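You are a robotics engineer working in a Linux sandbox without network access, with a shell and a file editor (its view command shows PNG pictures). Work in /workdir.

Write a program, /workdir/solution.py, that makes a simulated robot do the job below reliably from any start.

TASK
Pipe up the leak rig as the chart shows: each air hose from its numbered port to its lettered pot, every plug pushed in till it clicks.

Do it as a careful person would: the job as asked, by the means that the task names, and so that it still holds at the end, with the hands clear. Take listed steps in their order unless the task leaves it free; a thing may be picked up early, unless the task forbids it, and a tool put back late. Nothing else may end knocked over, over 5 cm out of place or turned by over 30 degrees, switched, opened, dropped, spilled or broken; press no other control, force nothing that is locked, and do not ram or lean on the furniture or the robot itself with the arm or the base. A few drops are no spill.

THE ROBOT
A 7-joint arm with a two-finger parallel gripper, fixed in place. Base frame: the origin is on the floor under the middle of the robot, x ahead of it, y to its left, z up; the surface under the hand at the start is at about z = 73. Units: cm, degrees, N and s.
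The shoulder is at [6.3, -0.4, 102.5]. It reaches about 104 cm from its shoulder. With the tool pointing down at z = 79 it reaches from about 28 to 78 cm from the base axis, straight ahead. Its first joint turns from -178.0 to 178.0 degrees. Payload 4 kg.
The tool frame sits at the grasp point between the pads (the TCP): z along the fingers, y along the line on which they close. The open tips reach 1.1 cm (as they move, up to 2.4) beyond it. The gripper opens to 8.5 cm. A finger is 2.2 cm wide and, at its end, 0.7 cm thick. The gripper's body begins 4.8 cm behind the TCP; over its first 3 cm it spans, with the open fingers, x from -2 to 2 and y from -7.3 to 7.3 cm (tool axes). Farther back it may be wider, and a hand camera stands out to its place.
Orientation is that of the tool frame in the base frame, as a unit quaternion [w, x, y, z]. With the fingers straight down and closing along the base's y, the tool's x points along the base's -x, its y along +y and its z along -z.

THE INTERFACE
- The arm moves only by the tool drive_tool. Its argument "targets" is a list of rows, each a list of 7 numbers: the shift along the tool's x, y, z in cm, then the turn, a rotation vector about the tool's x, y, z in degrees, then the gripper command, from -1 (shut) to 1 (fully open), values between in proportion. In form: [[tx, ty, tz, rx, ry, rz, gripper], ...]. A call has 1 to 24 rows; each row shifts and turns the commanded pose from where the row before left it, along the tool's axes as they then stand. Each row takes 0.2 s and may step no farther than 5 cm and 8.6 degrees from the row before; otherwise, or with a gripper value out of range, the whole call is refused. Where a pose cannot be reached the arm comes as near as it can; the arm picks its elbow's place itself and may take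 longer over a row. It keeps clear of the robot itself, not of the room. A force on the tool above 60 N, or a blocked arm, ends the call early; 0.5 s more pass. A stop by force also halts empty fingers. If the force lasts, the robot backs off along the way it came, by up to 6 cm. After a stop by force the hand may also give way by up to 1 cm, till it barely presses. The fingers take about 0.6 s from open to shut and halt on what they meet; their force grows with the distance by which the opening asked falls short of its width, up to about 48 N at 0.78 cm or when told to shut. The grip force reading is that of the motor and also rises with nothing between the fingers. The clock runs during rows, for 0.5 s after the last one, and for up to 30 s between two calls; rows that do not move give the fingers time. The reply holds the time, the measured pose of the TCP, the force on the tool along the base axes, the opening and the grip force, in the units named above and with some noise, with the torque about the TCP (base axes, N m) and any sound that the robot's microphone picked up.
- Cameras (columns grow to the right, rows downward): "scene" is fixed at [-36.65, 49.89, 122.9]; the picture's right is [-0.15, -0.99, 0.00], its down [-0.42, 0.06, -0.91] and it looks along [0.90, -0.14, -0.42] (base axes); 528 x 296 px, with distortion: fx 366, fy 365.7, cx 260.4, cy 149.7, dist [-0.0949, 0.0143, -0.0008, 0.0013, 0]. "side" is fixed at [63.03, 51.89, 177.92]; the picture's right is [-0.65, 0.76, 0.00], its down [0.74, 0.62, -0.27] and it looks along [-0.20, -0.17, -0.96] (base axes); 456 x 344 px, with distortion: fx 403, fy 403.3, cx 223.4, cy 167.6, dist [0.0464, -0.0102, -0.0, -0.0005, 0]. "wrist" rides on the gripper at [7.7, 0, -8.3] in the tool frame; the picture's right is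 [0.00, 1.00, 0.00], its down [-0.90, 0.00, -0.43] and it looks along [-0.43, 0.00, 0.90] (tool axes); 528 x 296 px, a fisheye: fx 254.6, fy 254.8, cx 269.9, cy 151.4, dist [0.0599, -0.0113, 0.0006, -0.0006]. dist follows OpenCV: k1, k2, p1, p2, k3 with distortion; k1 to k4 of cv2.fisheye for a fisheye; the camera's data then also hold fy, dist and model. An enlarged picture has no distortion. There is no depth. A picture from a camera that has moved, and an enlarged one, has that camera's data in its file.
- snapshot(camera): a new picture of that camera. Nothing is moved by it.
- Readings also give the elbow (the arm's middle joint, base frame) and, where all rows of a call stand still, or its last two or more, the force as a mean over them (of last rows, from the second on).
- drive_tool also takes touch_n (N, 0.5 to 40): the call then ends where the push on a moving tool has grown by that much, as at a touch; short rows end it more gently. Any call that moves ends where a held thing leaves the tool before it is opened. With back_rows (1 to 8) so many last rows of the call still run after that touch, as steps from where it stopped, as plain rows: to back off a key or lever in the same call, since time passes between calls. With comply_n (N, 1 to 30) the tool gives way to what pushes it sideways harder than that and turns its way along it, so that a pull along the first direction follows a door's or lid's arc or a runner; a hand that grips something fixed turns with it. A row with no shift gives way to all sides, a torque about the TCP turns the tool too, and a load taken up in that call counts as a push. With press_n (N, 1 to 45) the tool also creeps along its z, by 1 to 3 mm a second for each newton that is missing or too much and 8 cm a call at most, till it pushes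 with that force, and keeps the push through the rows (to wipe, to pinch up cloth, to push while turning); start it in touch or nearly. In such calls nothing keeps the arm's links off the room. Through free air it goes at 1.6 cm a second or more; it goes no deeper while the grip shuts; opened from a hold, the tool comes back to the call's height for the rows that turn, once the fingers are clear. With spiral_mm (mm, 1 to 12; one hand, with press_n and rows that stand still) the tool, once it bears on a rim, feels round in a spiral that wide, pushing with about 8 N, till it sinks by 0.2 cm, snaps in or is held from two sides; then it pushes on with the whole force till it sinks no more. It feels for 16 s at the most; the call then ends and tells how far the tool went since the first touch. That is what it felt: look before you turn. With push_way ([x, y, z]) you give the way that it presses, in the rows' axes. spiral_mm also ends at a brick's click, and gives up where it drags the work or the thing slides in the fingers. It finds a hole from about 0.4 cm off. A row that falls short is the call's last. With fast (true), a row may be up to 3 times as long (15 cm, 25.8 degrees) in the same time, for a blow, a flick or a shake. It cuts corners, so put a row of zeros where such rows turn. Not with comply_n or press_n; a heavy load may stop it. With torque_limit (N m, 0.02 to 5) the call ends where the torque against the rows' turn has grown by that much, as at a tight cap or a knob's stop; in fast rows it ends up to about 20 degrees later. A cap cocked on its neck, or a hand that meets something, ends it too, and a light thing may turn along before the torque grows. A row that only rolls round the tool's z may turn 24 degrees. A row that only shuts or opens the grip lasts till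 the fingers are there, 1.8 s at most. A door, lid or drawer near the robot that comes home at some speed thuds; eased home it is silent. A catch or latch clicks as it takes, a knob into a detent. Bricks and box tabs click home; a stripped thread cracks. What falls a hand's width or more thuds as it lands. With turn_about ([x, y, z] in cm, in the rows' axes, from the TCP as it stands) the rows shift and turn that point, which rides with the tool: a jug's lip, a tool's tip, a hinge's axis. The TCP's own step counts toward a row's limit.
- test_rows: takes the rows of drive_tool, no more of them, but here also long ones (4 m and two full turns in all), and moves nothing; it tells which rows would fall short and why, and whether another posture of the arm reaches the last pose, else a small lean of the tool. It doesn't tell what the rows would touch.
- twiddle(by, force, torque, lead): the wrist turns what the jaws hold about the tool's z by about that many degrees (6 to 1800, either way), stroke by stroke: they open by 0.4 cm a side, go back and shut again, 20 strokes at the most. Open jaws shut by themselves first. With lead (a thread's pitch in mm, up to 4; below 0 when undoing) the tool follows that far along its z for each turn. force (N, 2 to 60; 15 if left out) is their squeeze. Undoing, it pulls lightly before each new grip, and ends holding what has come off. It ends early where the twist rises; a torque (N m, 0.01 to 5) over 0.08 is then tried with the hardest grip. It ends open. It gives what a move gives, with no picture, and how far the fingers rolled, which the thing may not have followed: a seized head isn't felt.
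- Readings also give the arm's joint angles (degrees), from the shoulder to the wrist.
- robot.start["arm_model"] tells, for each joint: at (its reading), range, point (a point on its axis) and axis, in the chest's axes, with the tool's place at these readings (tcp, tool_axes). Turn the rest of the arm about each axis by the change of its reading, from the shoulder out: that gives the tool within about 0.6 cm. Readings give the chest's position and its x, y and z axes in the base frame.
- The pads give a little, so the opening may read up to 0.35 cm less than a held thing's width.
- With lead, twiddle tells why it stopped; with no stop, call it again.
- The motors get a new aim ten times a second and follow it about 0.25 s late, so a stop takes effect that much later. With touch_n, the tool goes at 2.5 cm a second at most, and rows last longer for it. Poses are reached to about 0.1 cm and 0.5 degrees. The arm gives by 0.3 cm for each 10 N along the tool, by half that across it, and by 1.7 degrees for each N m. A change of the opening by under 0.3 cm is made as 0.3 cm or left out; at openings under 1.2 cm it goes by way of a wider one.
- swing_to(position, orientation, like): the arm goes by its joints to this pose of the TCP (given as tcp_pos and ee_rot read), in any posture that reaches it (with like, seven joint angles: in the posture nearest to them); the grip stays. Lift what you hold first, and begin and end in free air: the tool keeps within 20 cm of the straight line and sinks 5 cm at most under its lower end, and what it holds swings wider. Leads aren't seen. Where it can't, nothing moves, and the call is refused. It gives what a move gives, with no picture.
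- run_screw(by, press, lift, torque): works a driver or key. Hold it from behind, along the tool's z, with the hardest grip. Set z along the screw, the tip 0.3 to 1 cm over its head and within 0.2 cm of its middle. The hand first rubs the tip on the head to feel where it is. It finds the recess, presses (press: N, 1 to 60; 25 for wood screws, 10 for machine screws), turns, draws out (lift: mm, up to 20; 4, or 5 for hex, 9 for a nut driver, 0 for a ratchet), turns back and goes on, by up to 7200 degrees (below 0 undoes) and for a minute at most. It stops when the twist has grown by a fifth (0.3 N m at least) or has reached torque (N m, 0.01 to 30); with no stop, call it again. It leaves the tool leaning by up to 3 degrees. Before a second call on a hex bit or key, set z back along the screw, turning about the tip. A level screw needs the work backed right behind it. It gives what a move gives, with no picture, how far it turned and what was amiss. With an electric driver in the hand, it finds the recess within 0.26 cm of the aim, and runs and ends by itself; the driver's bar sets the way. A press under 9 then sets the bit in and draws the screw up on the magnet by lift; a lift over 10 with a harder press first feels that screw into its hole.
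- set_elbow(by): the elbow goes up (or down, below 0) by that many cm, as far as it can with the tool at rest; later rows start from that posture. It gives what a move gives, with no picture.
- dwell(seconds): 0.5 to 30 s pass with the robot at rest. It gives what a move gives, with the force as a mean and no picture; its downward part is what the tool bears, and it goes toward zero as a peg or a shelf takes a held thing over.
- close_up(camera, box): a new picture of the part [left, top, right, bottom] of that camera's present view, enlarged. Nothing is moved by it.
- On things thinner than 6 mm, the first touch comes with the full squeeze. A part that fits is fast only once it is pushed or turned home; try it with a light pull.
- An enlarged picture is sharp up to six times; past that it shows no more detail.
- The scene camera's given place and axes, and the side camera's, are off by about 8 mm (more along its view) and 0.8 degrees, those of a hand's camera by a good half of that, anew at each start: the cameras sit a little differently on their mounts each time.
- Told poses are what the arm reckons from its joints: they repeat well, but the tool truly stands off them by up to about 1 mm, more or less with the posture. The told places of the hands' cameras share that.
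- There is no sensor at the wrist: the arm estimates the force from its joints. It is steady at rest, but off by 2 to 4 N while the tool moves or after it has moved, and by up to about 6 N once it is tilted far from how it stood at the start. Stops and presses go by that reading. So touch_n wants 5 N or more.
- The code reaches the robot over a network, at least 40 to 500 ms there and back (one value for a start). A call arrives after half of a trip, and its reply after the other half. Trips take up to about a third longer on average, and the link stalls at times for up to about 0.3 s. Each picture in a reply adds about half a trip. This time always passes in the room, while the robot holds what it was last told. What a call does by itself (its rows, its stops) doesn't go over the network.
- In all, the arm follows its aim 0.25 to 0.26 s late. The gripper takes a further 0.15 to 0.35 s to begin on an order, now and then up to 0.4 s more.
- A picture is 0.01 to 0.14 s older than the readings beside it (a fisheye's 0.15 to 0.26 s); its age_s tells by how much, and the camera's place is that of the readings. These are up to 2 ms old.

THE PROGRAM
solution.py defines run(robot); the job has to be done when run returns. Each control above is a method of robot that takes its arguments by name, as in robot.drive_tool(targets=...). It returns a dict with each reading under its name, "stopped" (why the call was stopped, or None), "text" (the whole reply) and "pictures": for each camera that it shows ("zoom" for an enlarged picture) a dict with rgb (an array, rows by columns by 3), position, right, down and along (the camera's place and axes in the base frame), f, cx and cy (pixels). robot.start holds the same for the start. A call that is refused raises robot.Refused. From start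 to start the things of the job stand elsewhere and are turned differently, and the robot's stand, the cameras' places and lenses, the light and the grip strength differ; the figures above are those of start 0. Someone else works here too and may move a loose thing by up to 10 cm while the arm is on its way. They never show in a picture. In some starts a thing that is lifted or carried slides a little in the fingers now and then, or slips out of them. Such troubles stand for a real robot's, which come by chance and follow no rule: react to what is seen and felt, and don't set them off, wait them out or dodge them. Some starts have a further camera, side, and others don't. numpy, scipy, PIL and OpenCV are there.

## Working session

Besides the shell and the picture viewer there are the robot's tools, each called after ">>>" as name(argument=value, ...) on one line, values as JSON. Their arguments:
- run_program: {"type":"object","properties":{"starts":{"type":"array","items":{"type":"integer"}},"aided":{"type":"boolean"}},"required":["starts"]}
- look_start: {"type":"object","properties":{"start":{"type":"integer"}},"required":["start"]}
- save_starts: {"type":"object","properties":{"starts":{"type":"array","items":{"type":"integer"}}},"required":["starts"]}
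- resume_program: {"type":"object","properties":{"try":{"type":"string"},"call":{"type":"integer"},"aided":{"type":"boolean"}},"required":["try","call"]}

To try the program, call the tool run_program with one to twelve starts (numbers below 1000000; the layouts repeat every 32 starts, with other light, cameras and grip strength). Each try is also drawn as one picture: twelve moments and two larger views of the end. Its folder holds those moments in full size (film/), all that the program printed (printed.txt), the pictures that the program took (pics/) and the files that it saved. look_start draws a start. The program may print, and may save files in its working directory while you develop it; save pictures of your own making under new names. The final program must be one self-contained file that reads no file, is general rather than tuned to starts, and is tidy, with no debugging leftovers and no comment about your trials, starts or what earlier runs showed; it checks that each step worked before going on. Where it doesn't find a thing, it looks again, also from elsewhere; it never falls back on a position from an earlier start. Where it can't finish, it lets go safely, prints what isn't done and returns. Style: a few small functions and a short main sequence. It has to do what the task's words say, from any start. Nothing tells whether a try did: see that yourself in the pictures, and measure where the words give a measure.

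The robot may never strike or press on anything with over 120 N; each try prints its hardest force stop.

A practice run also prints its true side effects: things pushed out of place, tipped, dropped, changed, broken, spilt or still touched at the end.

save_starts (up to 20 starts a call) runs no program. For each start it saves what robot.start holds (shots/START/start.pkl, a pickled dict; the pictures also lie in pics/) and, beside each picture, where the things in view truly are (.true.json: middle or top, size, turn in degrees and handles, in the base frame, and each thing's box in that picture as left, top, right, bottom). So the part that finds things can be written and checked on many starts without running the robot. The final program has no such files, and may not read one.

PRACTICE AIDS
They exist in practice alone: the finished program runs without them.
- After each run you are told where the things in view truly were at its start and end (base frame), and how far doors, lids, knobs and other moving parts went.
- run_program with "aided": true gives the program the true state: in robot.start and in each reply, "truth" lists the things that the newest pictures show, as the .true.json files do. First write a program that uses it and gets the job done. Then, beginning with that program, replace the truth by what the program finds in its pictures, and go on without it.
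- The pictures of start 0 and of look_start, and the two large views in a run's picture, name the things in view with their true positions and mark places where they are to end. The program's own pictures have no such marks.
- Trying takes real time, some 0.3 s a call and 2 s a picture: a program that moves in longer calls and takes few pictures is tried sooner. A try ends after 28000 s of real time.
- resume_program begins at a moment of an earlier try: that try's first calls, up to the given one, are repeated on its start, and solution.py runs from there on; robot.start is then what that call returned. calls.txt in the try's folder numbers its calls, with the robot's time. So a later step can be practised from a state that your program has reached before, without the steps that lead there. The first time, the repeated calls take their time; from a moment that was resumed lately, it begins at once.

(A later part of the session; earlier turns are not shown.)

```bash
cd /workdir && cat src/c_see.py
```

```text
# ---------------------------------------------------------------- seeing

class View:
    """An enlarged picture of the wrist camera, with the tool's pose when it was taken."""

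    def __init__(self, picture, tcp, tool, opening):
        self.rgb = picture["rgb"].astype(np.float32)
        self.f, self.centre = picture["f"], np.array([picture["cx"], picture["cy"]])
        self.tcp, self.tool, self.opening = tcp, tool, opening
        self.told = np.array(picture["position"]), frame(np.array(picture["along"]), np.array(picture["right"]))
        self.position, self.axes = self.told

    def corrected(self, error):
        """Allow for the way the camera sits on its mount: a shift and a turn in the tool frame."""
        self.position = self.told[0] + self.tool @ error[:3]
        self.axes = turn(self.tool @ error[3:]) @ self.told[1]
        return self

    def project(self, points):
        local = (points - self.position) @ self.axes
        return local[..., :2] / np.maximum(local[..., 2:], 0.1) * self.f + self.centre

    def ray(self, pixels):
        flat = (pixels - self.centre) / self.f
        return unit(np.concatenate([flat, np.ones_like(flat[..., :1])], axis=-1) @ self.axes.T)

    def on_level(self, pixels, height):
        ray = self.ray(pixels)
        return self.position + ray * (height - self.position[2]) / ray[..., 2:]

    def scale(self, points):
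        """Pixels to a cm at these points."""
        return self.f / np.maximum((points - self.position) @ self.axes[:, 2], 0.1)

    def sample(self, image, points, outside=0.0):
        """The image's values where the points show."""
        x, y = np.moveaxis(np.rint(self.project(points)).astype(int), -1, 0)
        inside = (x >= 0) & (y >= 0) & (x < image.shape[1]) & (y < image.shape[0])
        values = image[y * inside, x * inside].astype(np.float32)
        values[~inside] = outside
        return values

    @cached_property
    def balanced(self):
        """The picture relative to its paler half, which takes out brightness and colour cast."""
        pixels = self.rgb[::4, ::4].reshape(-1, 3)
        lowest = pixels.min(axis=1)
        return cv2.GaussianBlur(self.rgb, (0, 0), 0.6) / np.median(pixels[lowest >= np.percentile(lowest, 60)], axis=0)

    @cached_property
    def paint(self):
        """For each hose colour, for brass and for teal: how far each pixel has it, from 0 to 1."""
        red, green, blue = np.moveaxis(self.balanced + 0.04, -1, 0)
        brass = ramp(red / blue, 1.2, 1.6) * ramp(green / blue, 1.15, 1.4) * ramp(red / green, 0.9, 1.05)
        most, least = self.balanced.max(axis=-1), self.balanced.min(axis=-1)
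        return {"red": ramp(red / green, 1.35, 1.85) * ramp(green / blue, 1.7, 1.4),
                "yellow": brass, "brass": brass,
                "green": ramp(green / red, 1.1, 1.45) * ramp(green / blue, 1.08, 1.35),
                "blue": ramp(blue / red, 1.15, 1.55) * ramp(blue / green, 1.08, 1.28),
                "black": ramp(most, 0.68, 0.45) * ramp(most - least, 0.17, 0.1),
                "teal": ramp(green / red, 1.25, 1.5) * ramp(blue / green, 1.35, 1.25) * ramp(blue / green, 0.9, 1.0)}

    @cached_property
    def clear(self):
        """1 where the fingers don't hide the scene."""
        mask, spheres = np.ones(self.rgb.shape[:2], np.uint8), hand_spheres(self.opening)
        for side in (-1, 1):
            finger = spheres[(spheres[:, 1] * side > 0) & (spheres[:, 2] > -3)]
            corners = (finger[:, None, :3] + grid(*[(-1, 1)] * 3) * finger[:, None, 3:]).reshape(-1, 3)
            corners[:, 2] = np.minimum(corners[:, 2], 2.5 - 1.1 * (self.opening / FULL_OPENING) ** 3)
            pixels = self.project(corners @ self.tool.T + self.tcp).clip(-3000, 3000)
            cv2.fillConvexPoly(mask, cv2.convexHull(pixels.astype(np.int32)), 0)
        return mask


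def ramp(value, low, high):
    return np.clip((value - low) / (high - low), 0, 1)


def rings(view):
    """The pixels of the holes that have a brass ring round them."""
    red, green, blue = np.moveaxis(view.rgb + 4, -1, 0)
    brass = (np.minimum(red, green * 1.15) - blue) / red
    found = []
    for level in np.median(brass) + np.array([0.25, 0.33, 0.41]):
        contours, links = cv2.findContours((brass > level).astype(np.uint8), cv2.RETR_CCOMP, cv2.CHAIN_APPROX_NONE)
        for contour in (c for i, c in enumerate(contours) if links[0, i, 3] < 0 and len(c) >= 14):
            (x, y), size, _ = cv2.fitEllipse(contour)
            if min(size) < max(5, max(size) / 1.7) or cv2.contourArea(contour) < 0.7 * size[0] * size[1]:
                continue
            rows, columns = np.ogrid[:red.shape[0], :red.shape[1]]
            rows, columns = np.nonzero(np.hypot(columns - x, rows - y) < 0.37 * max(size))
            values = red[rows, columns]
            bright = np.percentile(values, 85)
            dark = np.clip(0.8 * bright - values, 0, 0.3 * bright)
            if dark.sum() > 0.03 * bright * len(values):
                hole = np.array([columns @ dark, rows @ dark]) / dark.sum()
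                if norm(hole - (x, y)) < 0.12 * max(size) and all(norm(hole - other) > 4 for other in found):
                    found.append(hole)
    return np.reshape(found, (-1, 2))


def match_rig(view, table):
    """From the pattern of rings in one picture: how many sockets show, and the rig's origin and axes."""
    model, holes = np.array(list(SOCKETS.values())), rings(view)
    levels = view.on_level(holes[:, None], table + model[:, 2:])
    best = (0, 0, None, None)
    for i, j, k in product(range(len(holes)), range(len(holes)), (0, 1, 2, 5, 6, 7)):
        step = levels[j, k + 2] - levels[i, k]
        if abs(norm(step) - 12) < 0.8:
            axes = frame(UP, step)
            origin = (levels[i, k] + levels[j, k + 2]) / 2 - axes @ model[k + 1]
            misses = norm(levels - (model @ axes.T + origin)).min(axis=0)
            score = np.clip(1 - (misses / 1.5) ** 2, 0, 1).sum() + 0.5 * unit(origin * [1, 1, 0]) @ axes[:, 1]
            if score > best[0]:
                best = (score, np.sum(misses < 1.2), origin, axes)
    return best[1:]


def find_rig(arm, bench):
    """Look down from high up, first where the hand is and then farther round, till the whole rig shows."""
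    first = bearing(arm.tcp)
    for radius, offset in product((58, 45, 70), (0, 28, -28, 56, -56, 84, -84)):
        spot = heading(first + offset) * radius + UP * bench.origin[2]
        for roll, enough in ((None, 10), (first, 10), (first + 120, 9), (first - 120, 9)):
            view = arm.look(spot, 0.2 * unit(spot * [1, 1, 0]) - UP, 50, 32, roll)
            count, origin, axes = match_rig(view, bench.origin[2]) if view else (0, None, None)
            if count >= enough:
                bench.origin, bench.axes, bench.found = origin, axes, True
                return
            if count < 6:
                break
            spot = origin + 6.5 * axes[:, 1]
    raise Trouble("the rig was not found")


def measure_rig(arm, bench):
    """Fit the rig's pose, and the camera's error, to the rings seen from several sides."""
    model, sightings = np.array(list(SOCKETS.values())), []
    for x, y, distance, roll in ((0, 0.1, 34, 90), (0.5, 0.1, 32, 0), (0, 0.6, 30, 90), (-0.5, 0.1, 32, 180),
                                 (0, 0, 28, 220), (0, 0.3, 38, -30), (0, -0.2, 28, 10)):
        view = arm.look(bench.world([0, 6.5, 5]), bench.axes @ [x, y, -1], distance, 17,
                        roll + bearing(bench.axes[:, 0]))
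        for hole in rings(view) if view else []:
            misses = norm(view.project(bench.world(model)) - hole) / view.scale(bench.world(model))
            if misses.min() < 2.2:
                sightings.append((view, misses.argmin(), hole))
    if np.bincount([sighting[1] for sighting in sightings], minlength=len(model)).min() < 2:
        raise Trouble("not all of the rig's sockets were seen")

    def errors(x):
        rows = []
        for view, socket, hole in sightings:
            point = frame(UP, heading(x[3])) @ model[socket] + x[:3]
            rows.append((view.corrected(x[4:]).project(point) - hole) / view.scale(point))
        return np.append(rows, x[4:] * 0.02)
    fit = least_squares(errors, [*bench.origin, bearing(bench.axes[:, 0]), *np.zeros(6)], loss="soft_l1", f_scale=0.03)
    bench.origin, bench.axes, arm.camera_error = fit.x[:3], frame(UP, heading(fit.x[3])), fit.x[4:]
    note("rig", fit.x.round(3), len(sightings), np.median(np.abs(fit.fun)), np.abs(fit.fun).max())
    if np.median(np.abs(fit.fun)) > 0.06:
        raise Trouble("the sockets seen don't fit the rig")


def board_axes(bearings):
    along = heading(bearings)
    lean = np.radians(CHART_LEAN)
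    return frame(np.cross(along, UP) * np.cos(lean) + UP * np.sin(lean), along)


def match_chart(view, bench):
    """The pose of the board that fits its teal header, white face and ten dots best, and how well."""
    teal, pale = view.paint["teal"], ramp(view.balanced.min(axis=-1), 0.5, 0.75)
    span = np.linspace(-20.3, 20.3, 9)
    marks = [(teal, grid(span, (27.4, 30.0)), 1), (1 - teal, grid(span, (26.2, 31.3)), 0.5),
             (1 - teal, grid((-21.7, 21.7), (27.6, 29.8)), 0.5), (pale, grid(span, (1.6, 26.2)), 0.7),
             (1 - pale, np.array(list(CHART_DOTS.values())), 1)]
    best = np.append(bench.world([0, 32, 0])[:2], bearing(bench.axes[:, 0]))
    for reach, step, swivel, blur in ((36, 2, 44, 5), (3, 0.5, 6, 2), (0.8, 0.2, 1.6, 1)):
        shifts = np.arange(-reach, reach + step / 2, step)
        poses = best + grid(shifts, shifts, np.arange(-swivel, swivel + step, 2 * step))
        origins, axes = np.insert(poses[:, :2], 2, bench.origin[2], axis=1), board_axes(poses[:, 2])
        score = 0
        for image, spots, weight in marks:
            points = spots @ axes[..., :2].transpose(0, 2, 1) + origins[:, None]
            shown = view.sample(view.clear, points)
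            values = view.sample(cv2.GaussianBlur(image, (0, 0), blur), points) * shown
            score += weight * values.sum(axis=1) / (0.8 * shown.sum(axis=1) + 0.2 * len(spots))
        best = poses[score.argmax()]
    return (origins[score.argmax()], axes[score.argmax()]), score.max() / sum(mark[2] for mark in marks)


def read_dots(view, chart):
    """For each colour the port and the pot that its line joins, or None if the dots aren't plain."""
    dots = chart[0] + np.array(list(CHART_DOTS.values())) @ chart[1][:, :2].T
    around = dots[:, None] + grid(*[(-0.3, 0, 0.3)] * 2) @ chart[1][:, :2].T
    shares = np.array([view.sample(view.paint[colour] * view.clear, around).mean(axis=1) for colour in COLOURS])
    ends = [[name for name, best, share in zip(CHART_DOTS, shares.argmax(axis=0), row) if best == i and share > 0.5]
            for i, row in enumerate(shares)]
    if all(len(pair) == 2 and pair[0].isdigit() and pair[1].isalpha() for pair in ends):
        return dict(zip(COLOURS, ends))
    return None


def find_chart(arm, bench):
    """Look behind the rig for the chart's board."""
    for x, slope in product((-5, -30, 20), (0.7, 1.1)):
        view = arm.look(bench.world([x, 36, 12]), bench.axes @ [0, 1, -slope], 58, 38, bearing(bench.axes[:, 1]))
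        chart, score = match_chart(view, bench) if view else (None, 0)
        if score > 0.75:
            bench.chart = chart
            return
    raise Trouble("the chart was not found")


def read_chart(arm, bench):
    """Which port and pot each hose joins."""
    for distance, slope, side in ((52, 0.3, 0), (46, 0.6, 0), (52, 0.3, 0.4), (52, 0.3, -0.4), (60, 0.8, 0)):
        origin, axes = bench.chart
        view = arm.look(origin + axes @ [-2, 15, 0], axes @ [side, 0, -1] - slope * UP, distance, 28, bearing(axes[:, 1]))
        chart, score = match_chart(view, bench) if view else (None, 0)
        routes = score > 0.8 and read_dots(view, chart)
        if routes:
            bench.chart = chart
            return routes
    raise Trouble("the chart could not be read")


def silhouette(origin, rays, centre, axis, blur):
    """How far each ray meets a plug's colour and its brass; centre and axis may hold several poses."""
    offset, cosine = centre - origin, axis @ rays.T
    sine = np.sqrt(np.clip(1 - cosine ** 2, 1e-3, 1))
    aside = np.abs(np.cross(axis, offset) @ rays.T) / sine
    along = (cosine * (offset @ rays.T) - np.sum(axis * offset, axis=-1, keepdims=True)) / sine

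    def part(start, end, radius):
        rim = np.sqrt(np.clip(radius ** 2 - aside ** 2, 0, None)) * np.abs(cosine)
        inside = np.minimum(radius - aside, rim + np.minimum(end * sine - along, along - start * sine))
        return ramp(inside, -blur, blur)
    barrel = np.maximum(part(BACK + 0.08, FRONT, BARREL_RADIUS), part(BACK, FRONT, 0.62))
    nose = np.maximum(part(FRONT, TIP - 0.12, NOSE_RADIUS), part(FRONT, TIP, 0.24))
    tail = np.maximum(part(TAIL + 0.33, BACK, 0.37), part(TAIL, BACK, 0.31))
    hose, away = part(TAIL - 2.2, TAIL, HOSE_RADIUS), cosine > 0
    brass = np.maximum(np.minimum(nose, 1 - barrel * away), np.minimum(tail, 1 - np.where(away, hose, barrel)))
    return np.minimum(barrel + nose + tail + hose, 1) - brass, brass


class Patch:
    """The pixels round a plug in one view."""

    def __init__(self, view, colour, spacing, centre, axis=None):
        steps = np.arange(-4, 4, spacing)
        flat = grid(steps, steps)
        if axis is not None:
            shown = axis @ view.axes[:, :2]
            flat = flat[(norm(across(flat, unit(shown))) < 1.5) & (flat @ unit(shown) > TAIL * norm(shown) - 1)]
        points = centre + flat[norm(flat) < 4] @ view.axes[:, :2].T
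        points = points[view.sample(view.clear, points) > 0]
        self.origin, self.rays, self.area = view.position, view.ray(np.rint(view.project(points))), spacing ** 2
        blur = spacing * view.scale(centre) / 2
        self.seen = [view.sample(cv2.GaussianBlur(view.paint[name], (0, 0), blur), points) for name in (colour, "brass")]
        self.blur, self.like_brass = spacing * 1.1, colour == "yellow"

    def expected(self, centre, axis):
        colour, brass = silhouette(self.origin, self.rays, centre, axis, self.blur)
        return (colour + brass,) * 2 if self.like_brass else (colour, brass)

    def errors(self, centre, axis):
        return np.concatenate([(expected - seen) * weight for expected, seen, weight
                               in zip(self.expected(centre, axis), self.seen, (1.0, 1.5))], axis=-1)

    def agreement(self, centre, axis):
        """Areas seen and expected: of the colour, of the brass, and of a bare margin round the plug."""
        colour, brass = silhouette(self.origin, self.rays, centre, axis, 0.02)
        margin = (sum(silhouette(self.origin, self.rays, centre, axis, 0.5)) > 0) & (colour + brass == 0)
        return np.array([[colour @ self.seen[0], brass @ self.seen[1], margin @ (1 - self.seen[0])],
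                         [colour.sum(), brass.sum(), margin.sum()]]) * self.area


def quality(patches, centre, axis):
    """From 0 to 1: how well a plug at this pose shows in the patches."""
    seen, expected = sum(patch.agreement(centre, axis) for patch in patches)
    return np.prod(ramp(seen / (expected + 0.05), np.array([0.45, 0.1, 0.1]), np.array([0.93, 0.7, 0.85])))


def fit_plug(views, plug, stiffness=0.1, spacings=(0.16, 0.07), nod=0.1):
    """Move a plug's pose till its outline fits the views.

    The stiffness holds it to where it was; nod does that for its tilt toward the first camera."""
    sideways = frame(plug.axis, np.cross(plug.axis, plug.centre - views[0].position))[:, :2]
    x, weights = np.zeros(5), np.array([stiffness] * 4 + [nod])

    def pose(x):
        return plug.centre + x[:3], unit(plug.axis + sideways @ x[3:] / 2)
    for spacing in spacings:
        patches = [Patch(view, plug.colour, spacing, *pose(x)) for view in views]
        x = least_squares(lambda x: np.concatenate([*[p.errors(*pose(x)) * spacing for p in patches], x * weights]),
                          x, max_nfev=15, ftol=1e-4).x
    return Plug(plug.colour, *pose(x), quality(patches, *pose(x)))


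def plug_at(views, colour, middle):
    """The plug whose barrel has its middle about here."""
    axes = np.vstack([heading(np.arange(0, 360, 12 / np.cos(tilt))) * np.cos(tilt) + UP * np.sin(tilt)
                      for tilt in np.radians([-84, -66, -48, -30, -14, 0, 20, 45])])
    centres = middle - axes * (FRONT + BACK) / 2
    cost = sum(np.sum(Patch(view, colour, 0.3, middle).errors(centres, axes) ** 2, axis=1) for view in views)
    best = fit_plug(views, Plug(colour, centres[cost.argmin()], axes[cost.argmin()], 0), spacings=(0.16,))
    return fit_plug(views, best) if best.quality > 0.1 else best


def depths(view, colour, pixels_per_cm):
    """For each pixel: how far it lies inside (above 0) or outside the slim things of that colour."""
    mask = ((view.paint[colour] > 0.5) & (view.clear > 0)).astype(np.uint8)
    size = int(3.8 * pixels_per_cm) | 1
    mask -= cv2.morphologyEx(mask, cv2.MORPH_OPEN, np.ones((size, size), np.uint8))
    mask = cv2.morphologyEx(mask, cv2.MORPH_CLOSE, np.ones((3, 3), np.uint8))
    return cv2.distanceTransform(mask, cv2.DIST_L2, 5) - cv2.distanceTransform(1 - mask, cv2.DIST_L2, 5)


def can_be(bench, plug):
    """Whether a plug could be there: clear of solid things, or standing in a free socket."""
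    tip = plug.centre + TIP * plug.axis
    standing = plug.axis[2] < -0.9 and any(norm(tip - bench.socket(name) + 0.6 * UP) < 0.9
                                           for name in SOCKETS if name not in bench.seated)
    return standing or np.all(bench.distance(plug.centre + np.outer([BACK, FRONT, TIP], plug.axis)) > [0.4, 0.4, -0.3])


def plugs_among(views, bench, colour, cores):
    """The plugs that explain the points at which the views show something thick."""
    fits = []
    while len(cores) and len(fits) < 12:
        middle = cores[cKDTree(cores).query_ball_point(cores, 0.9, return_length=True).argmax()]
        plug = plug_at(views, colour, middle)
        fits.append(plug._replace(quality=plug.quality * can_be(bench, plug)))
        taken = norm(cores - middle) < 0.8
        if fits[-1].quality > 0.8:
            taken |= (norm(across(cores - plug.centre, plug.axis)) < 1.0) & (norm(cores - plug.centre) < 2.6)
        cores = cores[~taken]
    plugs = []
    for plug in sorted(fits, key=lambda fit: -fit.quality):
        if plug.quality > 0.4 and all(norm(plug.centre - other.centre) > 1.3 for other in plugs):
            plugs.append(plug)
    return plugs[:2]


def hose_points(bench, colour, points):
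    """Those points that lie on the table or, for a hose that is plugged in, hang together as a piece of it."""
    keep = points[:, 2] < bench.origin[2] + 2
    if colour in bench.seated.values() and len(points):
        tree = cKDTree(points)
        labels = connected_components(tree.sparse_distance_matrix(tree, 0.75))[1]
        keep |= np.bincount(labels)[labels] > 80
    return points[keep & (bench.distance(points) > 0.15)]


def read_scene(views, bench, spot, field, wanted):
    """The loose plugs of the wanted colours round the spot; the bench learns where all hoses run."""
    steps = np.arange(-field, field, 0.4)
    voxels = grid(steps, steps, np.arange(0.3, 22 if bench.seated else 9, 0.4))
    voxels = voxels[norm(voxels[:, :2]) < field] + [*spot[:2], bench.origin[2]]
    visible = np.array([view.sample(view.clear, voxels) > 0 for view in views])
    voxels, visible = voxels[visible.sum(axis=0) >= 2], visible[:, visible.sum(axis=0) >= 2]
    depth = np.array([view.sample(np.dstack([depths(view, colour, view.scale(spot)) for colour in COLOURS]), voxels).T
                      / view.scale(voxels) for view in views])
    plugs = []
    for colour, inside in zip(COLOURS, depth.transpose(1, 0, 2)):
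        near = voxels[np.all(visible & (inside > -0.15), axis=0)]
        known = bench.hoses.get(colour, np.empty((0, 3)))
        unseen = ~np.all([view.sample(view.clear, known) for view in views], axis=0)
        bench.hoses[colour] = np.vstack([known[unseen | (norm((known - spot)[:, :2]) > field)],
                                         hose_points(bench, colour, near)])
        if colour in wanted:
            thick = np.where(visible, ramp(inside, 0.25, 0.55), 0.4)
            cores = voxels[(thick.mean(axis=0) > 0.6) & (np.sort(thick, axis=0)[-2] > 0.6)]
            plugs += plugs_among(views, bench, colour, cores[bench.distance(cores) > 0.4])
    return plugs


def views_of(arm, spot, field, swivel=0):
    """Three pictures of the field (a radius) round a spot, from different sides; or none."""
    away, views = bearing(spot - arm.chain.shoulder) + swivel, []
    if arm.opening < FULL_OPENING:
        arm.grip(FULL_OPENING)
    for angle, tilt in ((0, 0.55), (105, 0.35), (-105, 0.35), (60, 0.7), (-60, 0.7)):
        view = arm.look(spot, heading(away + angle) * tilt - UP, max(28, 1.8 * field), field)
        views += [view] if view else []
        if len(views) == 3:
            return views
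    return []


def scan(arm, bench, spot, field, wanted, swivel=0):
    """Look at a spot and return the loose plugs of the wanted colours."""
    views = views_of(arm, spot, field, swivel)
    plugs = read_scene(views, bench, spot, field, wanted) if views else []
    bench.last_seen.update({plug.colour: plug.centre for plug in reversed(plugs)})
    return plugs


def survey(arm, bench):
    """Look either side of the rig for the hoses; where they lie, there is table."""
    for side in (-1, 1):
        scan(arm, bench, bench.world([side * 29, 7, 0]), 22, COLOURS)
    low = bench.soft()[bench.soft()[:, 2] < bench.origin[2] + 1]
    lying = low[cKDTree(low).query_ball_point(low, 1.0, return_length=True) > 4] if len(low) else low
    plate = bench.world(grid((-15.7, 15.7), (-4.9, 16.9), (0,)))
    bench.edges = ConvexHull(np.vstack([plate, bench.chart[0], lying])[:, :2]).equations


def bare_stretches(bench, colour):
    """The middles and directions of the thin, straight bits of a hose."""
    points, found = bench.hoses.get(colour, np.empty((0, 3))), []
    for point in points:
        if all(norm(point - middle) > 1.5 for middle, _ in found):
            near = points[norm(points - point) < 2]
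            spread, axes = np.linalg.eigh(np.cov(near.T, bias=True) + 1e-6 * np.eye(3))
            if len(near) > 15 and spread[1] < 0.12 and spread[2] > 0.9:
                found.append((near.mean(axis=0), axes[:, 2]))
    return np.reshape(found, (-1, 2, 3))


def hose_end(bench, colour, anchor):
    """The farthest bit that shows of a hose, or None."""
    middles = bare_stretches(bench, colour)[:, 0]
    if len(middles) < 3:
        return None
    return middles[norm((middles - (bench.socket(anchor) if anchor else bench.origin))[:, :2]).argmax()]


def find_plugs(arm, bench, colour, anchor):
    """The loose plugs of a hose, sought where it last lay and then all round; none if only the hose itself shows."""
    last = bench.last_seen.pop(colour, bench.origin)
    first = ((2 * last + bench.socket(anchor)) / 3 + 2 * UP, 18) if anchor else (last, 13)
    around = bench.world([(0, 6, 2), (-29, 7, 0), (29, 7, 0), (0, 26, 0), (30, 28, 0), (-30, 28, 0), (50, 8, 0)])
    for spot, field in [first, *[(spot, 20) for spot in around[np.argsort(norm(around - last))]]]:
        plugs = scan(arm, bench, spot, field, [colour])
        end = None if plugs else hose_end(bench, colour, anchor)
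        if end is not None:
            plugs = scan(arm, bench, (end + spot) / 2, 22, [colour], swivel=50)
            end = hose_end(bench, colour, anchor)
        if plugs or end is not None:
            bench.last_seen.setdefault(colour, end)
            return plugs
    raise Trouble(f"the {colour} hose was not found")


def sits_home(views, bench, socket):
    """Whether the views show the plug standing right down on this socket."""
    home = Plug(bench.seated[socket], bench.socket(socket) + FRONT * UP, -UP, 0)
    seen = fit_plug(views, home, stiffness=1.0, nod=1.0)
    note("  home", socket, (seen.centre - home.centre) @ bench.axes, seen.axis @ bench.axes, seen.quality.round(2))
    return seen.quality > 0.05 and norm(seen.centre - home.centre) < 0.35


def inspect_rig(arm, bench):
    """See how the hoses now run over the rig, and strike off any plug that is not home in two looks."""
    spot = bench.world([0, 6.5, 9])
    views = views_of(arm, spot, 19)
    for socket in [name for name in bench.seated if not (views and sits_home(views, bench, name))]:
        closer = views_of(arm, bench.socket(socket) + 2 * UP, 8, swivel=40)
        if closer and not sits_home(closer, bench, socket):
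            print(f"the plug is not home in socket {socket}")
            bench.last_seen[bench.seated.pop(socket)] = bench.socket(socket)
    if views:
        read_scene(views, bench, spot, 19, [])
```

```bash
cd /workdir && cat src/d_plan.py; cat src/z_dbg.py; cat build.sh; cat dev.py
```

```text
# ---------------------------------------------------------------- planning

def hold_at(slant, depth=0.6, proud=True):
    """A plug at a slant to the fingers, its axis that deep inside their corner.

    It is held by its middle, or with the barrel's front proud of the fingers so that it can be pushed home."""
    sine, cosine = np.sin(np.radians(slant)), np.cos(np.radians(slant))
    axis, back = np.array([sine, 0, cosine]), np.array([cosine, 0, -sine])
    along = (FINGER_CORNERS @ axis).max() + 0.4 - FRONT if proud else 1.4 * cosine - (FRONT + BACK) / 2
    return Hold(axis * along + back * ((FINGER_CORNERS @ back).min() + depth + 0.1), axis)


def pivoted(hold, angle, about=0.0):
    """The hold with the plug turned between the pads, about a point of its axis."""
    axis = turn([0, angle, 0]) @ hold.axis
    return Hold(hold.centre + about * (hold.axis - axis), axis)


def tip_of(hold):
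    return hold.centre + TIP * hold.axis


def lead(hold):
    """How far the plug's tip is ahead of the fingers."""
    return ((tip_of(hold) - FINGER_CORNERS) @ hold.axis).min()


def tool_holding(hold, axis, side):
    """The tool's axes when the held plug points along the axis and the hand leans to that side of it."""
    return frame(axis, side) @ frame(hold.axis, -UP).T


def way_up(tool):
    """As near to straight up as the fingers can go without brushing what is between them."""
    return unit(across(UP, tool[..., 1]))


def hand_room(bench, tcp, tool, opening):
    """For hand poses: the room from solid things, and a cost for coming near them with the hand's body."""
    spheres = hand_spheres(opening)
    gaps = bench.distance(placed(spheres, tcp, tool)) - spheres[:, 3]
    return gaps.min(axis=-1), 2 * np.clip(1.2 - gaps[..., spheres[:, 2] < -3].min(axis=-1), 0, None)


def hand_brushing(bench, tcp, tool, opening, soft):
    spheres = hand_spheres(opening)
    return bench.brushing(placed(spheres, tcp, tool), spheres[:, 3] + 0.3, soft)


def best_insertion(arm, bench, hold, socket, far_end, whim):
    """The side to which the hand leans over a socket and the posture a little above it; or None."""
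    leans, hose_way = heading(np.arange(0, 360, 10)), unit((far_end - bench.socket(socket)) * [1, 1, 0])
    tool = tool_holding(hold, -UP, leans)
    tcp = bench.socket(socket) + UP * max(FRONT, TIP - lead(hold)) - tool @ hold.centre
    room, tight = hand_room(bench, tcp + 0.3 * UP, tool, 2.6)
    brushed = hand_brushing(bench, tcp + np.outer([0, 2, 5], UP)[:, None], tool, 2.6, bench.soft()).mean(axis=0)
    costs = tight + 1.2 * brushed + 2 * np.clip(leans @ hose_way + 0.3, 0, None) ** 2 + 0.5 * leans @ whim
    best = arm.best_posture(tcp + 4 * UP, tool, np.where(room > 0, costs, np.inf), margin=None)
    return Insertion(leans[best[0]], *best[1:]) if best and lead(hold) > 0.8 else None


def inserting_holds(arm, bench, socket, far_end, whim):
    """The slanted holds with which a plug can be put into the socket, and their costs."""
    insertions = {slant: best_insertion(arm, bench, hold_at(slant), socket, far_end, whim)
                  for slant in (20, 28, 35, 42, 50, 58, 66)}
    costs = {slant: insertion.cost for slant, insertion in insertions.items() if insertion}
    return [(hold_at(slant, depth), cost - min(costs.values()) + abs(slant - 38) / 15 + 1 - depth)
            for slant, cost in costs.items() for depth in (0.6, 1.0)]


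def moving_holds():
    """The holds with which a plug can be carried, with the camera on either side, and their costs."""
    return [(Hold(*(np.array(hold_at(slant, depth, proud=False)) * [side, side, 1])), abs(slant - 90) / 40 + 1 - depth)
            for slant, depth, side in product((60, 75, 90, 105, 120, 135), (0.3, 0.6), (1, -1))]


def grasps_of(bench, plug, hold, opening):
    """The ways to come to a plug for this hold: directions out, tool axes, TCPs and costs."""
    rolls = np.array([0, 7, -7, 14, -14, *range(22, 345, 15)])
    sides = turn(np.outer(rolls, plug.axis)) @ unit(across(UP + 0.01 * bench.axes[:, 0], plug.axis))
    tool = tool_holding(hold, plug.axis, sides)
    tcp = plug.centre - tool @ hold.centre
    good = (tool[:, 2, 2] < -0.3) & (np.abs(tool[:, 2, 1]) < 0.75) & (hand_room(bench, tcp, tool, opening)[0] > 0.04)
    outs = np.vstack([way_up(tool[good]), sides[good], -tool[good, :, 2]])
    tool, tcp = np.tile(tool[good], (3, 1, 1)), np.tile(tcp[good], (3, 1))
    path = tcp + np.array([0, 0.7, 2, 4, 6])[:, None, None] * outs
    room, tight = hand_room(bench, path, tool, opening)
    own, others = bench.hoses.get(plug.colour, np.empty((0, 3))), bench.soft(without=plug.colour)
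    own = own[(norm(across(own - plug.centre, plug.axis)) > 1.25) | (np.abs((own - plug.centre) @ plug.axis + 0.5) > 3.2)]
    brushed = sum(weight * hand_brushing(bench, path, tool, opening, soft) for weight, soft in ((5, own), (2, others)))
    pads = placed(grid((-0.8, 0, 0.8), (-1, 1), (2.0, 1.2, 0.4, -0.4, -1.1)), tcp, tool)
    pinched = bench.brushing(pads, np.full(30, 0.5), np.vstack([own, others]))
    costs = brushed.mean(axis=0) + tight[0] + 2 * (pinched + np.abs(tool[:, 2, 1])) + 1 - outs[:, 2]
    return zip(*(values[room.min(axis=0) > 0.04] for values in (outs, tool, tcp, costs)))


def best_grasp(arm, bench, plugs, holds, whim):
    """The best way to take one of the plugs with one of the holds, or None."""
    options = []
    for plug, (hold, hold_cost), opening in product(plugs, holds, (3.4, 2.6, 2.0)):
        failures = sum(norm(plug.centre - place) < 1.5 for place in bench.tried)
        extra = hold_cost + (3.4 - opening) ** 2 / 2 + 2 * (1 - plug.quality) + 3 * failures
        options += [(plug, hold, opening, out, tool, tcp, cost + extra + tool[:, 2] @ whim)
                    for out, tool, tcp, cost in grasps_of(bench, plug, hold, opening)
                    if arm.chain.stretch(np.array([tcp, tcp + 3 * out]), tool).max() < 0.985]
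    options = sorted(options, key=lambda option: option[-1])[:400]
    best = options and arm.best_posture(*(np.array([option[i] for option in options]) for i in (5, 4, 6)), margin=None)
    return Grasp(*options[best[0]][:5], *best[1:]) if best else None


def best_pinch(arm, bench, colour, ends, whim):
    """The best way to take the hose itself, a little way from one of these ends; or None."""
    stretches = []
    for (middle, axis), end in product(bare_stretches(bench, colour), ends):
        if middle[2] < bench.origin[2] + 0.8:
            middle, axis = np.append(middle[:2], bench.origin[2] + HOSE_RADIUS), unit(axis * [1, 1, 0])
        if 2 < norm(end - middle) < 9:
            stretches.append(Plug(colour, middle, axis * np.sign(axis @ (end - middle)), 2 - norm(end - middle) / 4))
    holds = [(Hold(*(np.array(hold_at(slant, depth, proud=False)) * [side, side, 1])), abs(slant - 90) / 40 - depth)
             for slant, depth, side in product((70, 90, 110), (0.06, 0.6), (1, -1))]
    return best_grasp(arm, bench, stretches, holds, whim)


def crowding(bench, points, colour):
    """A cost for laying a hose along these points: near other hoses, solid things or the table's edge."""
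    soft = bench.soft(without=colour)
    hoses = cKDTree(soft).query(points)[0] if len(soft) else np.inf
    return (np.clip(5 - hoses, 0, None) + np.clip(6 - bench.distance(points, table=False), 0, None)
            + 2 * np.clip(2 - bench.inland(points), 0, None)).mean(axis=-1)


def awkward_to_take(arm, bench, spots, axes, hold=hold_at(42)):
    """A cost for holding plugs that lie at these spots."""
    tool = tool_holding(hold, axes, UP)
    tcp = spots - tool @ hold.centre
    room = hand_room(bench, tcp + 0.3 * UP, tool, 3.4)[0]
    return 36 * np.clip(np.abs(arm.chain.stretch(tcp, tool) - 0.65) - 0.16, 0, None) + 6 * (room < 0.2)


def trailing_spot(arm, bench, colour, socket, whim, reach=22):
    """Where the far plug of a hose in this socket is to lie, and which way it points there."""
    axes, anchor = heading(np.arange(0, 360, 7.5)), bench.socket(socket)
    foot = np.append(anchor[:2], bench.origin[2] + BARREL_RADIUS)
    corridor = foot + axes[:, None] * np.array([17, 20, 22, 24, 27])[:, None]
    overhead = anchor + axes[:, None] * np.array([4, 7, 10, 13])[:, None] + np.outer([6, 6, 4, 1], UP)
    costs = (crowding(bench, corridor, colour) + awkward_to_take(arm, bench, foot + 22 * axes, axes) + axes @ whim
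             + 0.3 * bench.brushing(overhead, np.full(4, 3.0), bench.soft(without=colour)))
    return foot + reach * axes[costs.argmin()], axes[costs.argmin()]


def staging_spots(arm, bench, colour, hold, whim):
    """Places and directions for laying a loose hose out within easy reach, best first, with their costs."""
    choice = grid(np.arange(-45, 46, 3), np.arange(-6, 25, 3), np.arange(0, 360, 20))
    spots, axes = bench.world(np.insert(choice[:, :2], 2, BARREL_RADIUS, axis=1)), heading(choice[:, 2])
    free = (bench.inland(spots) > 0) & (bench.distance(spots, table=False) > 4)
    spots, axes = spots[free], axes[free]
    corridor = spots[:, None] + axes[:, None] * np.array([2, 0, 0, -2, -5, -9, -13, -17])[:, None]
    costs = (crowding(bench, corridor, colour) + awkward_to_take(arm, bench, spots, axes)
             + norm(spots - arm.tcp) / 60 + 0.3 * axes @ whim)
    order = np.argsort(costs + np.clip(awkward_to_take(arm, bench, spots, axes, hold) - 3, 0, None))[:60]
    return spots[order], axes[order], costs[order]


def hose_order(routes):
    """Hoses that keep to the middle come first; each starts at its outer end, so that the other trails clear."""
    def outward(name):
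        return abs(SOCKETS[name][0]), name.isalpha()
    ends = {colour: sorted(pair, key=outward, reverse=True) for colour, pair in routes.items()}
    return sorted(ends.items(), key=lambda item: (outward(item[1][0])[0], outward(routes[item[0]][1])[0]))


# ---- development only
import pickle, time, sys, os, copy, traceback, base64, zlib
np.set_printoptions(precision=2, suppress=True, linewidth=200, legacy='1.25')
LOG, G, T0, STATES, RESUME, SHOTS = [], {}, time.time(), [], None, True
_print = print
def note(*a):
    with open('dbg.txt', 'a') as f: _print(*a, file=f)
def print(*a):
    note('TROUBLE', *a); _print(*a, '@', G['arm'].robot.n)
def show(g): return g and (round(float(np.degrees(np.arctan2(*g.hold.axis[::2])))), g.opening, round(float(g.tool[2, 1]), 2), (g.out @ g.tool)[::2].round(1), round(float(g.out[2]), 1), round(float(g.cost), 1), g.q.round())
def true_offset(p):
    T = [t for t in G.get('truth') or [] if t.get('name') == 'hose plug']
    t = T and min(T, key=lambda t: norm(t['centre'] - p.centre))
    return T and f"true {(t['centre'] - p.centre) @ G['arm'].tool} tilt {t.get('tilt')} vs {np.degrees(np.arccos(abs(p.axis[2]))):.0f}"
class Spy:
    def __init__(s, robot): s.r, s.start, s.Refused, s.n = robot, robot.start, robot.Refused, 0
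    def __getattr__(s, k):
        def call(**kw):
            try: r = getattr(s.r, k)(**kw)
            except s.Refused as e: note('   !! refused', k, str(e)[:30], G['arm'].q.round(), np.round(kw.get('like', 0))); raise
            s.n += 1
            if k == 'swing_to' and np.abs(np.array(r['joint angles']) - kw['like']).max() > 10: note('   !! other posture', np.round(kw['like']), np.round(r['joint angles']))
            if r.get('stopped'): note('   !!', k, r['stopped'], '@', s.n)
            if 'out of reach' in r.get('text', ''): note('   !! out of reach', r['joint angles'])
            if r.get('heard'): note('   heard', r['heard'], '@', s.n)
            if k == 'close_up' and kw['camera'] == 'wrist':
                a = G['arm']; f = sys._getframe(1); G['truth'] = r.get('truth')
                while f.f_code.co_name in ('picture', 'picture_at', 'look', 'look_at_plug', 'views_of'): f = f.f_back
                LOG.append(dict(tag=f"{f.f_code.co_name}@{s.n}", pic=r['pictures']['zoom'], tcp=a.tcp, tool=a.tool, width=a.width, truth=r.get('truth'), q=a.q, seated=dict(a.bench.seated)))
            return r
        return call
def shot(tag, half=30):
    a = G['arm']; p = a.robot.start.get('pictures', {}).get('scene')
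    if p is None or not SHOTS: return
    X = a.tcp * .5 + a.bench.world([0, 6, 6]) * .5; c = (X - p['position']) @ np.array([p['right'], p['down'], p['along']]).T
    u = c[:2] / c[2] * p['f'] + [p['cx'], p['cy']]; h = half * p['f'] / c[2]; H, W = p['rgb'].shape[:2]
    try: r = a.robot.close_up(camera='scene', box=[float(x) for x in (max(0, u[0] - h), max(0, u[1] - h * .6), min(W - 1, u[0] + h), min(H - 1, u[1] + h * .6))])
    except a.robot.Refused: return
    LOG.append(dict(tag=f"S-{tag}@{a.robot.n}", pic=r['pictures']['zoom'], truth=r.get('truth')))
def save():
    a = G['arm']; b = a.bench
    pickle.dump(dict(log=LOG, origin=b.origin, axes=b.axes, chart=b.chart, err=a.camera_error, states=STATES, routes=G.get('routes'), start=a.robot.start), open('log.pkl', 'wb'))
def wrap(name, after=True):
    f = globals()[name]
    def g(*a, **k):
        if name == 'plug_in':
            A = G['arm']; note(f'== state {len(STATES)} call {A.robot.n} t={A.reply["time"]:.0f} real={time.time() - T0:.0f}')
            STATES.append(dict(call=A.robot.n, bench=copy.deepcopy(vars(A.bench)), err=A.camera_error, args=a[2:], opening=A.opening))
        try: return f(*a, **k)
        finally:
            if after: shot(name)
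    globals()[name] = g
for _n in ('hang_and_trail', 'arch_over', 'let_go'): wrap(_n)
wrap('plug_in', False)
_init, _look_round, _run = Arm.__init__, look_round, run
def _i(s, *a): _init(s, *a); G['arm'] = s
Arm.__init__ = _i
def look_round(arm, bench):
    if RESUME:
        vars(bench).update(RESUME['bench']); arm.camera_error = RESUME['err']; G['routes'] = RESUME['routes']
    else: G['routes'] = _look_round(arm, bench)
    return G['routes']
def run(robot):
    spy = Spy(robot)
    if RESUME:
        pics = {k: dict(v, rgb=np.zeros(v['rgb'], np.uint8)) for k, v in RESUME['start']['pictures'].items()}
        spy.start = {**RESUME['start'], **robot.start, 'pictures': pics}; spy.n = RESUME['call']
    try: _run(spy)
    except KeyError as e:
        if 'experiment' not in str(e): traceback.print_exc(file=sys.stdout)
    except Exception: traceback.print_exc(file=sys.stdout)
    finally:
        save(); _print('seated', ''.join(G['arm'].bench.seated), 'goes', len(STATES), 'real', round(time.time() - T0))
cd /workdir; cat src/a_base.py src/b_arm.py src/c_see.py src/d_plan.py src/e_act.py > full.py
grep -v '^ *note(' full.py > lib.py; cat full.py src/z_dbg.py $@ > solution.py; python3 -c "import solution, lib"
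from lib import *
from lg import load
from show import tile
import glob,sys,time
np.set_printoptions(precision=2,suppress=True,linewidth=170)
def bench_of(d):
    b=Bench(73.); b.origin,b.axes,b.chart,b.found=d['origin'],d['axes'],d['chart'],True; return b
def view_of(d,e): return View(e['pic'],e['tcp'],e['tool'],e['width']).corrected(d['err'])
def draw(v,plugs,b=None):
    im=np.ascontiguousarray(v.rgb[...,::-1].astype(np.uint8))
    if b is not None:
        for x,y in v.project(b.soft()).astype(int):
            if 0<=x<im.shape[1] and 0<=y<im.shape[0]: im[y,x]=(255,0,255)
    Y,X=np.mgrid[:im.shape[0],:im.shape[1]]; R=v.ray(np.stack([X,Y],-1).reshape(-1,2).astype(float))
    for p in plugs:
        for m,c in zip(silhouette(v.position,R,p.centre,p.axis,.01),((255,255,0),(255,255,255))):
            cv2.drawContours(im,cv2.findContours((m>.5).reshape(X.shape).astype(np.uint8),cv2.RETR_LIST,cv2.CHAIN_APPROX_NONE)[0],-1,c,1)
    cv2.drawContours(im,cv2.findContours(1-v.clear,cv2.RETR_LIST,cv2.CHAIN_APPROX_NONE)[0],-1,(0,255,0),1)
    return im
class Fake:
    Refused=KeyError
    def __init__(s,d): s.start=d['start']
def state_of(d,i):
    s=d['states'][i]; b=Bench(73.); vars(b).update(s['bench']); arm=Arm(Fake(d),b); arm.camera_error=s['err']; return arm,b
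def scan_views(d,i):
    c=d['states'][i]['call']; L=[e for e in d['log'] if e['tag'].startswith('scan') and int(e['tag'].split('@')[1])>c][:3]
    return L,[view_of(d,e) for e in L]
def cloud(b,path='v/c.png',plugs=()):
    S=11; im=np.full((S*(45+28),S*110,3),235,np.uint8); col=dict(red=(0,0,220),yellow=(0,190,220),green=(0,160,0),blue=(220,60,0),black=(0,0,0))
    top=lambda p:(int((p[0]+55)*S),int((33-p[1])*S)); side=lambda p:(int((p[0]+55)*S),int((72-p[2])*S))
    for n,s in SOCKETS.items(): cv2.circle(im,top(s),8,(120,120,120),1); cv2.circle(im,side(s),5,(120,120,120),1)
    if b.chart is not None:
        a,c=[b.local(b.chart[0]+k*21*b.chart[1][:,0]) for k in(-1,1)]; cv2.line(im,top(a),top(c),(120,120,0),2)
    for c,P in b.hoses.items():
        for p in b.local(P): cv2.circle(im,top(p),1,col[c],-1); cv2.circle(im,side(p),1,col[c],-1)
    for p in plugs: cv2.line(im,top(b.local(p.centre-2.3*p.axis)),top(b.local(p.centre+2.3*p.axis)),(255,0,255),1)
    cv2.imwrite(path,im)
```

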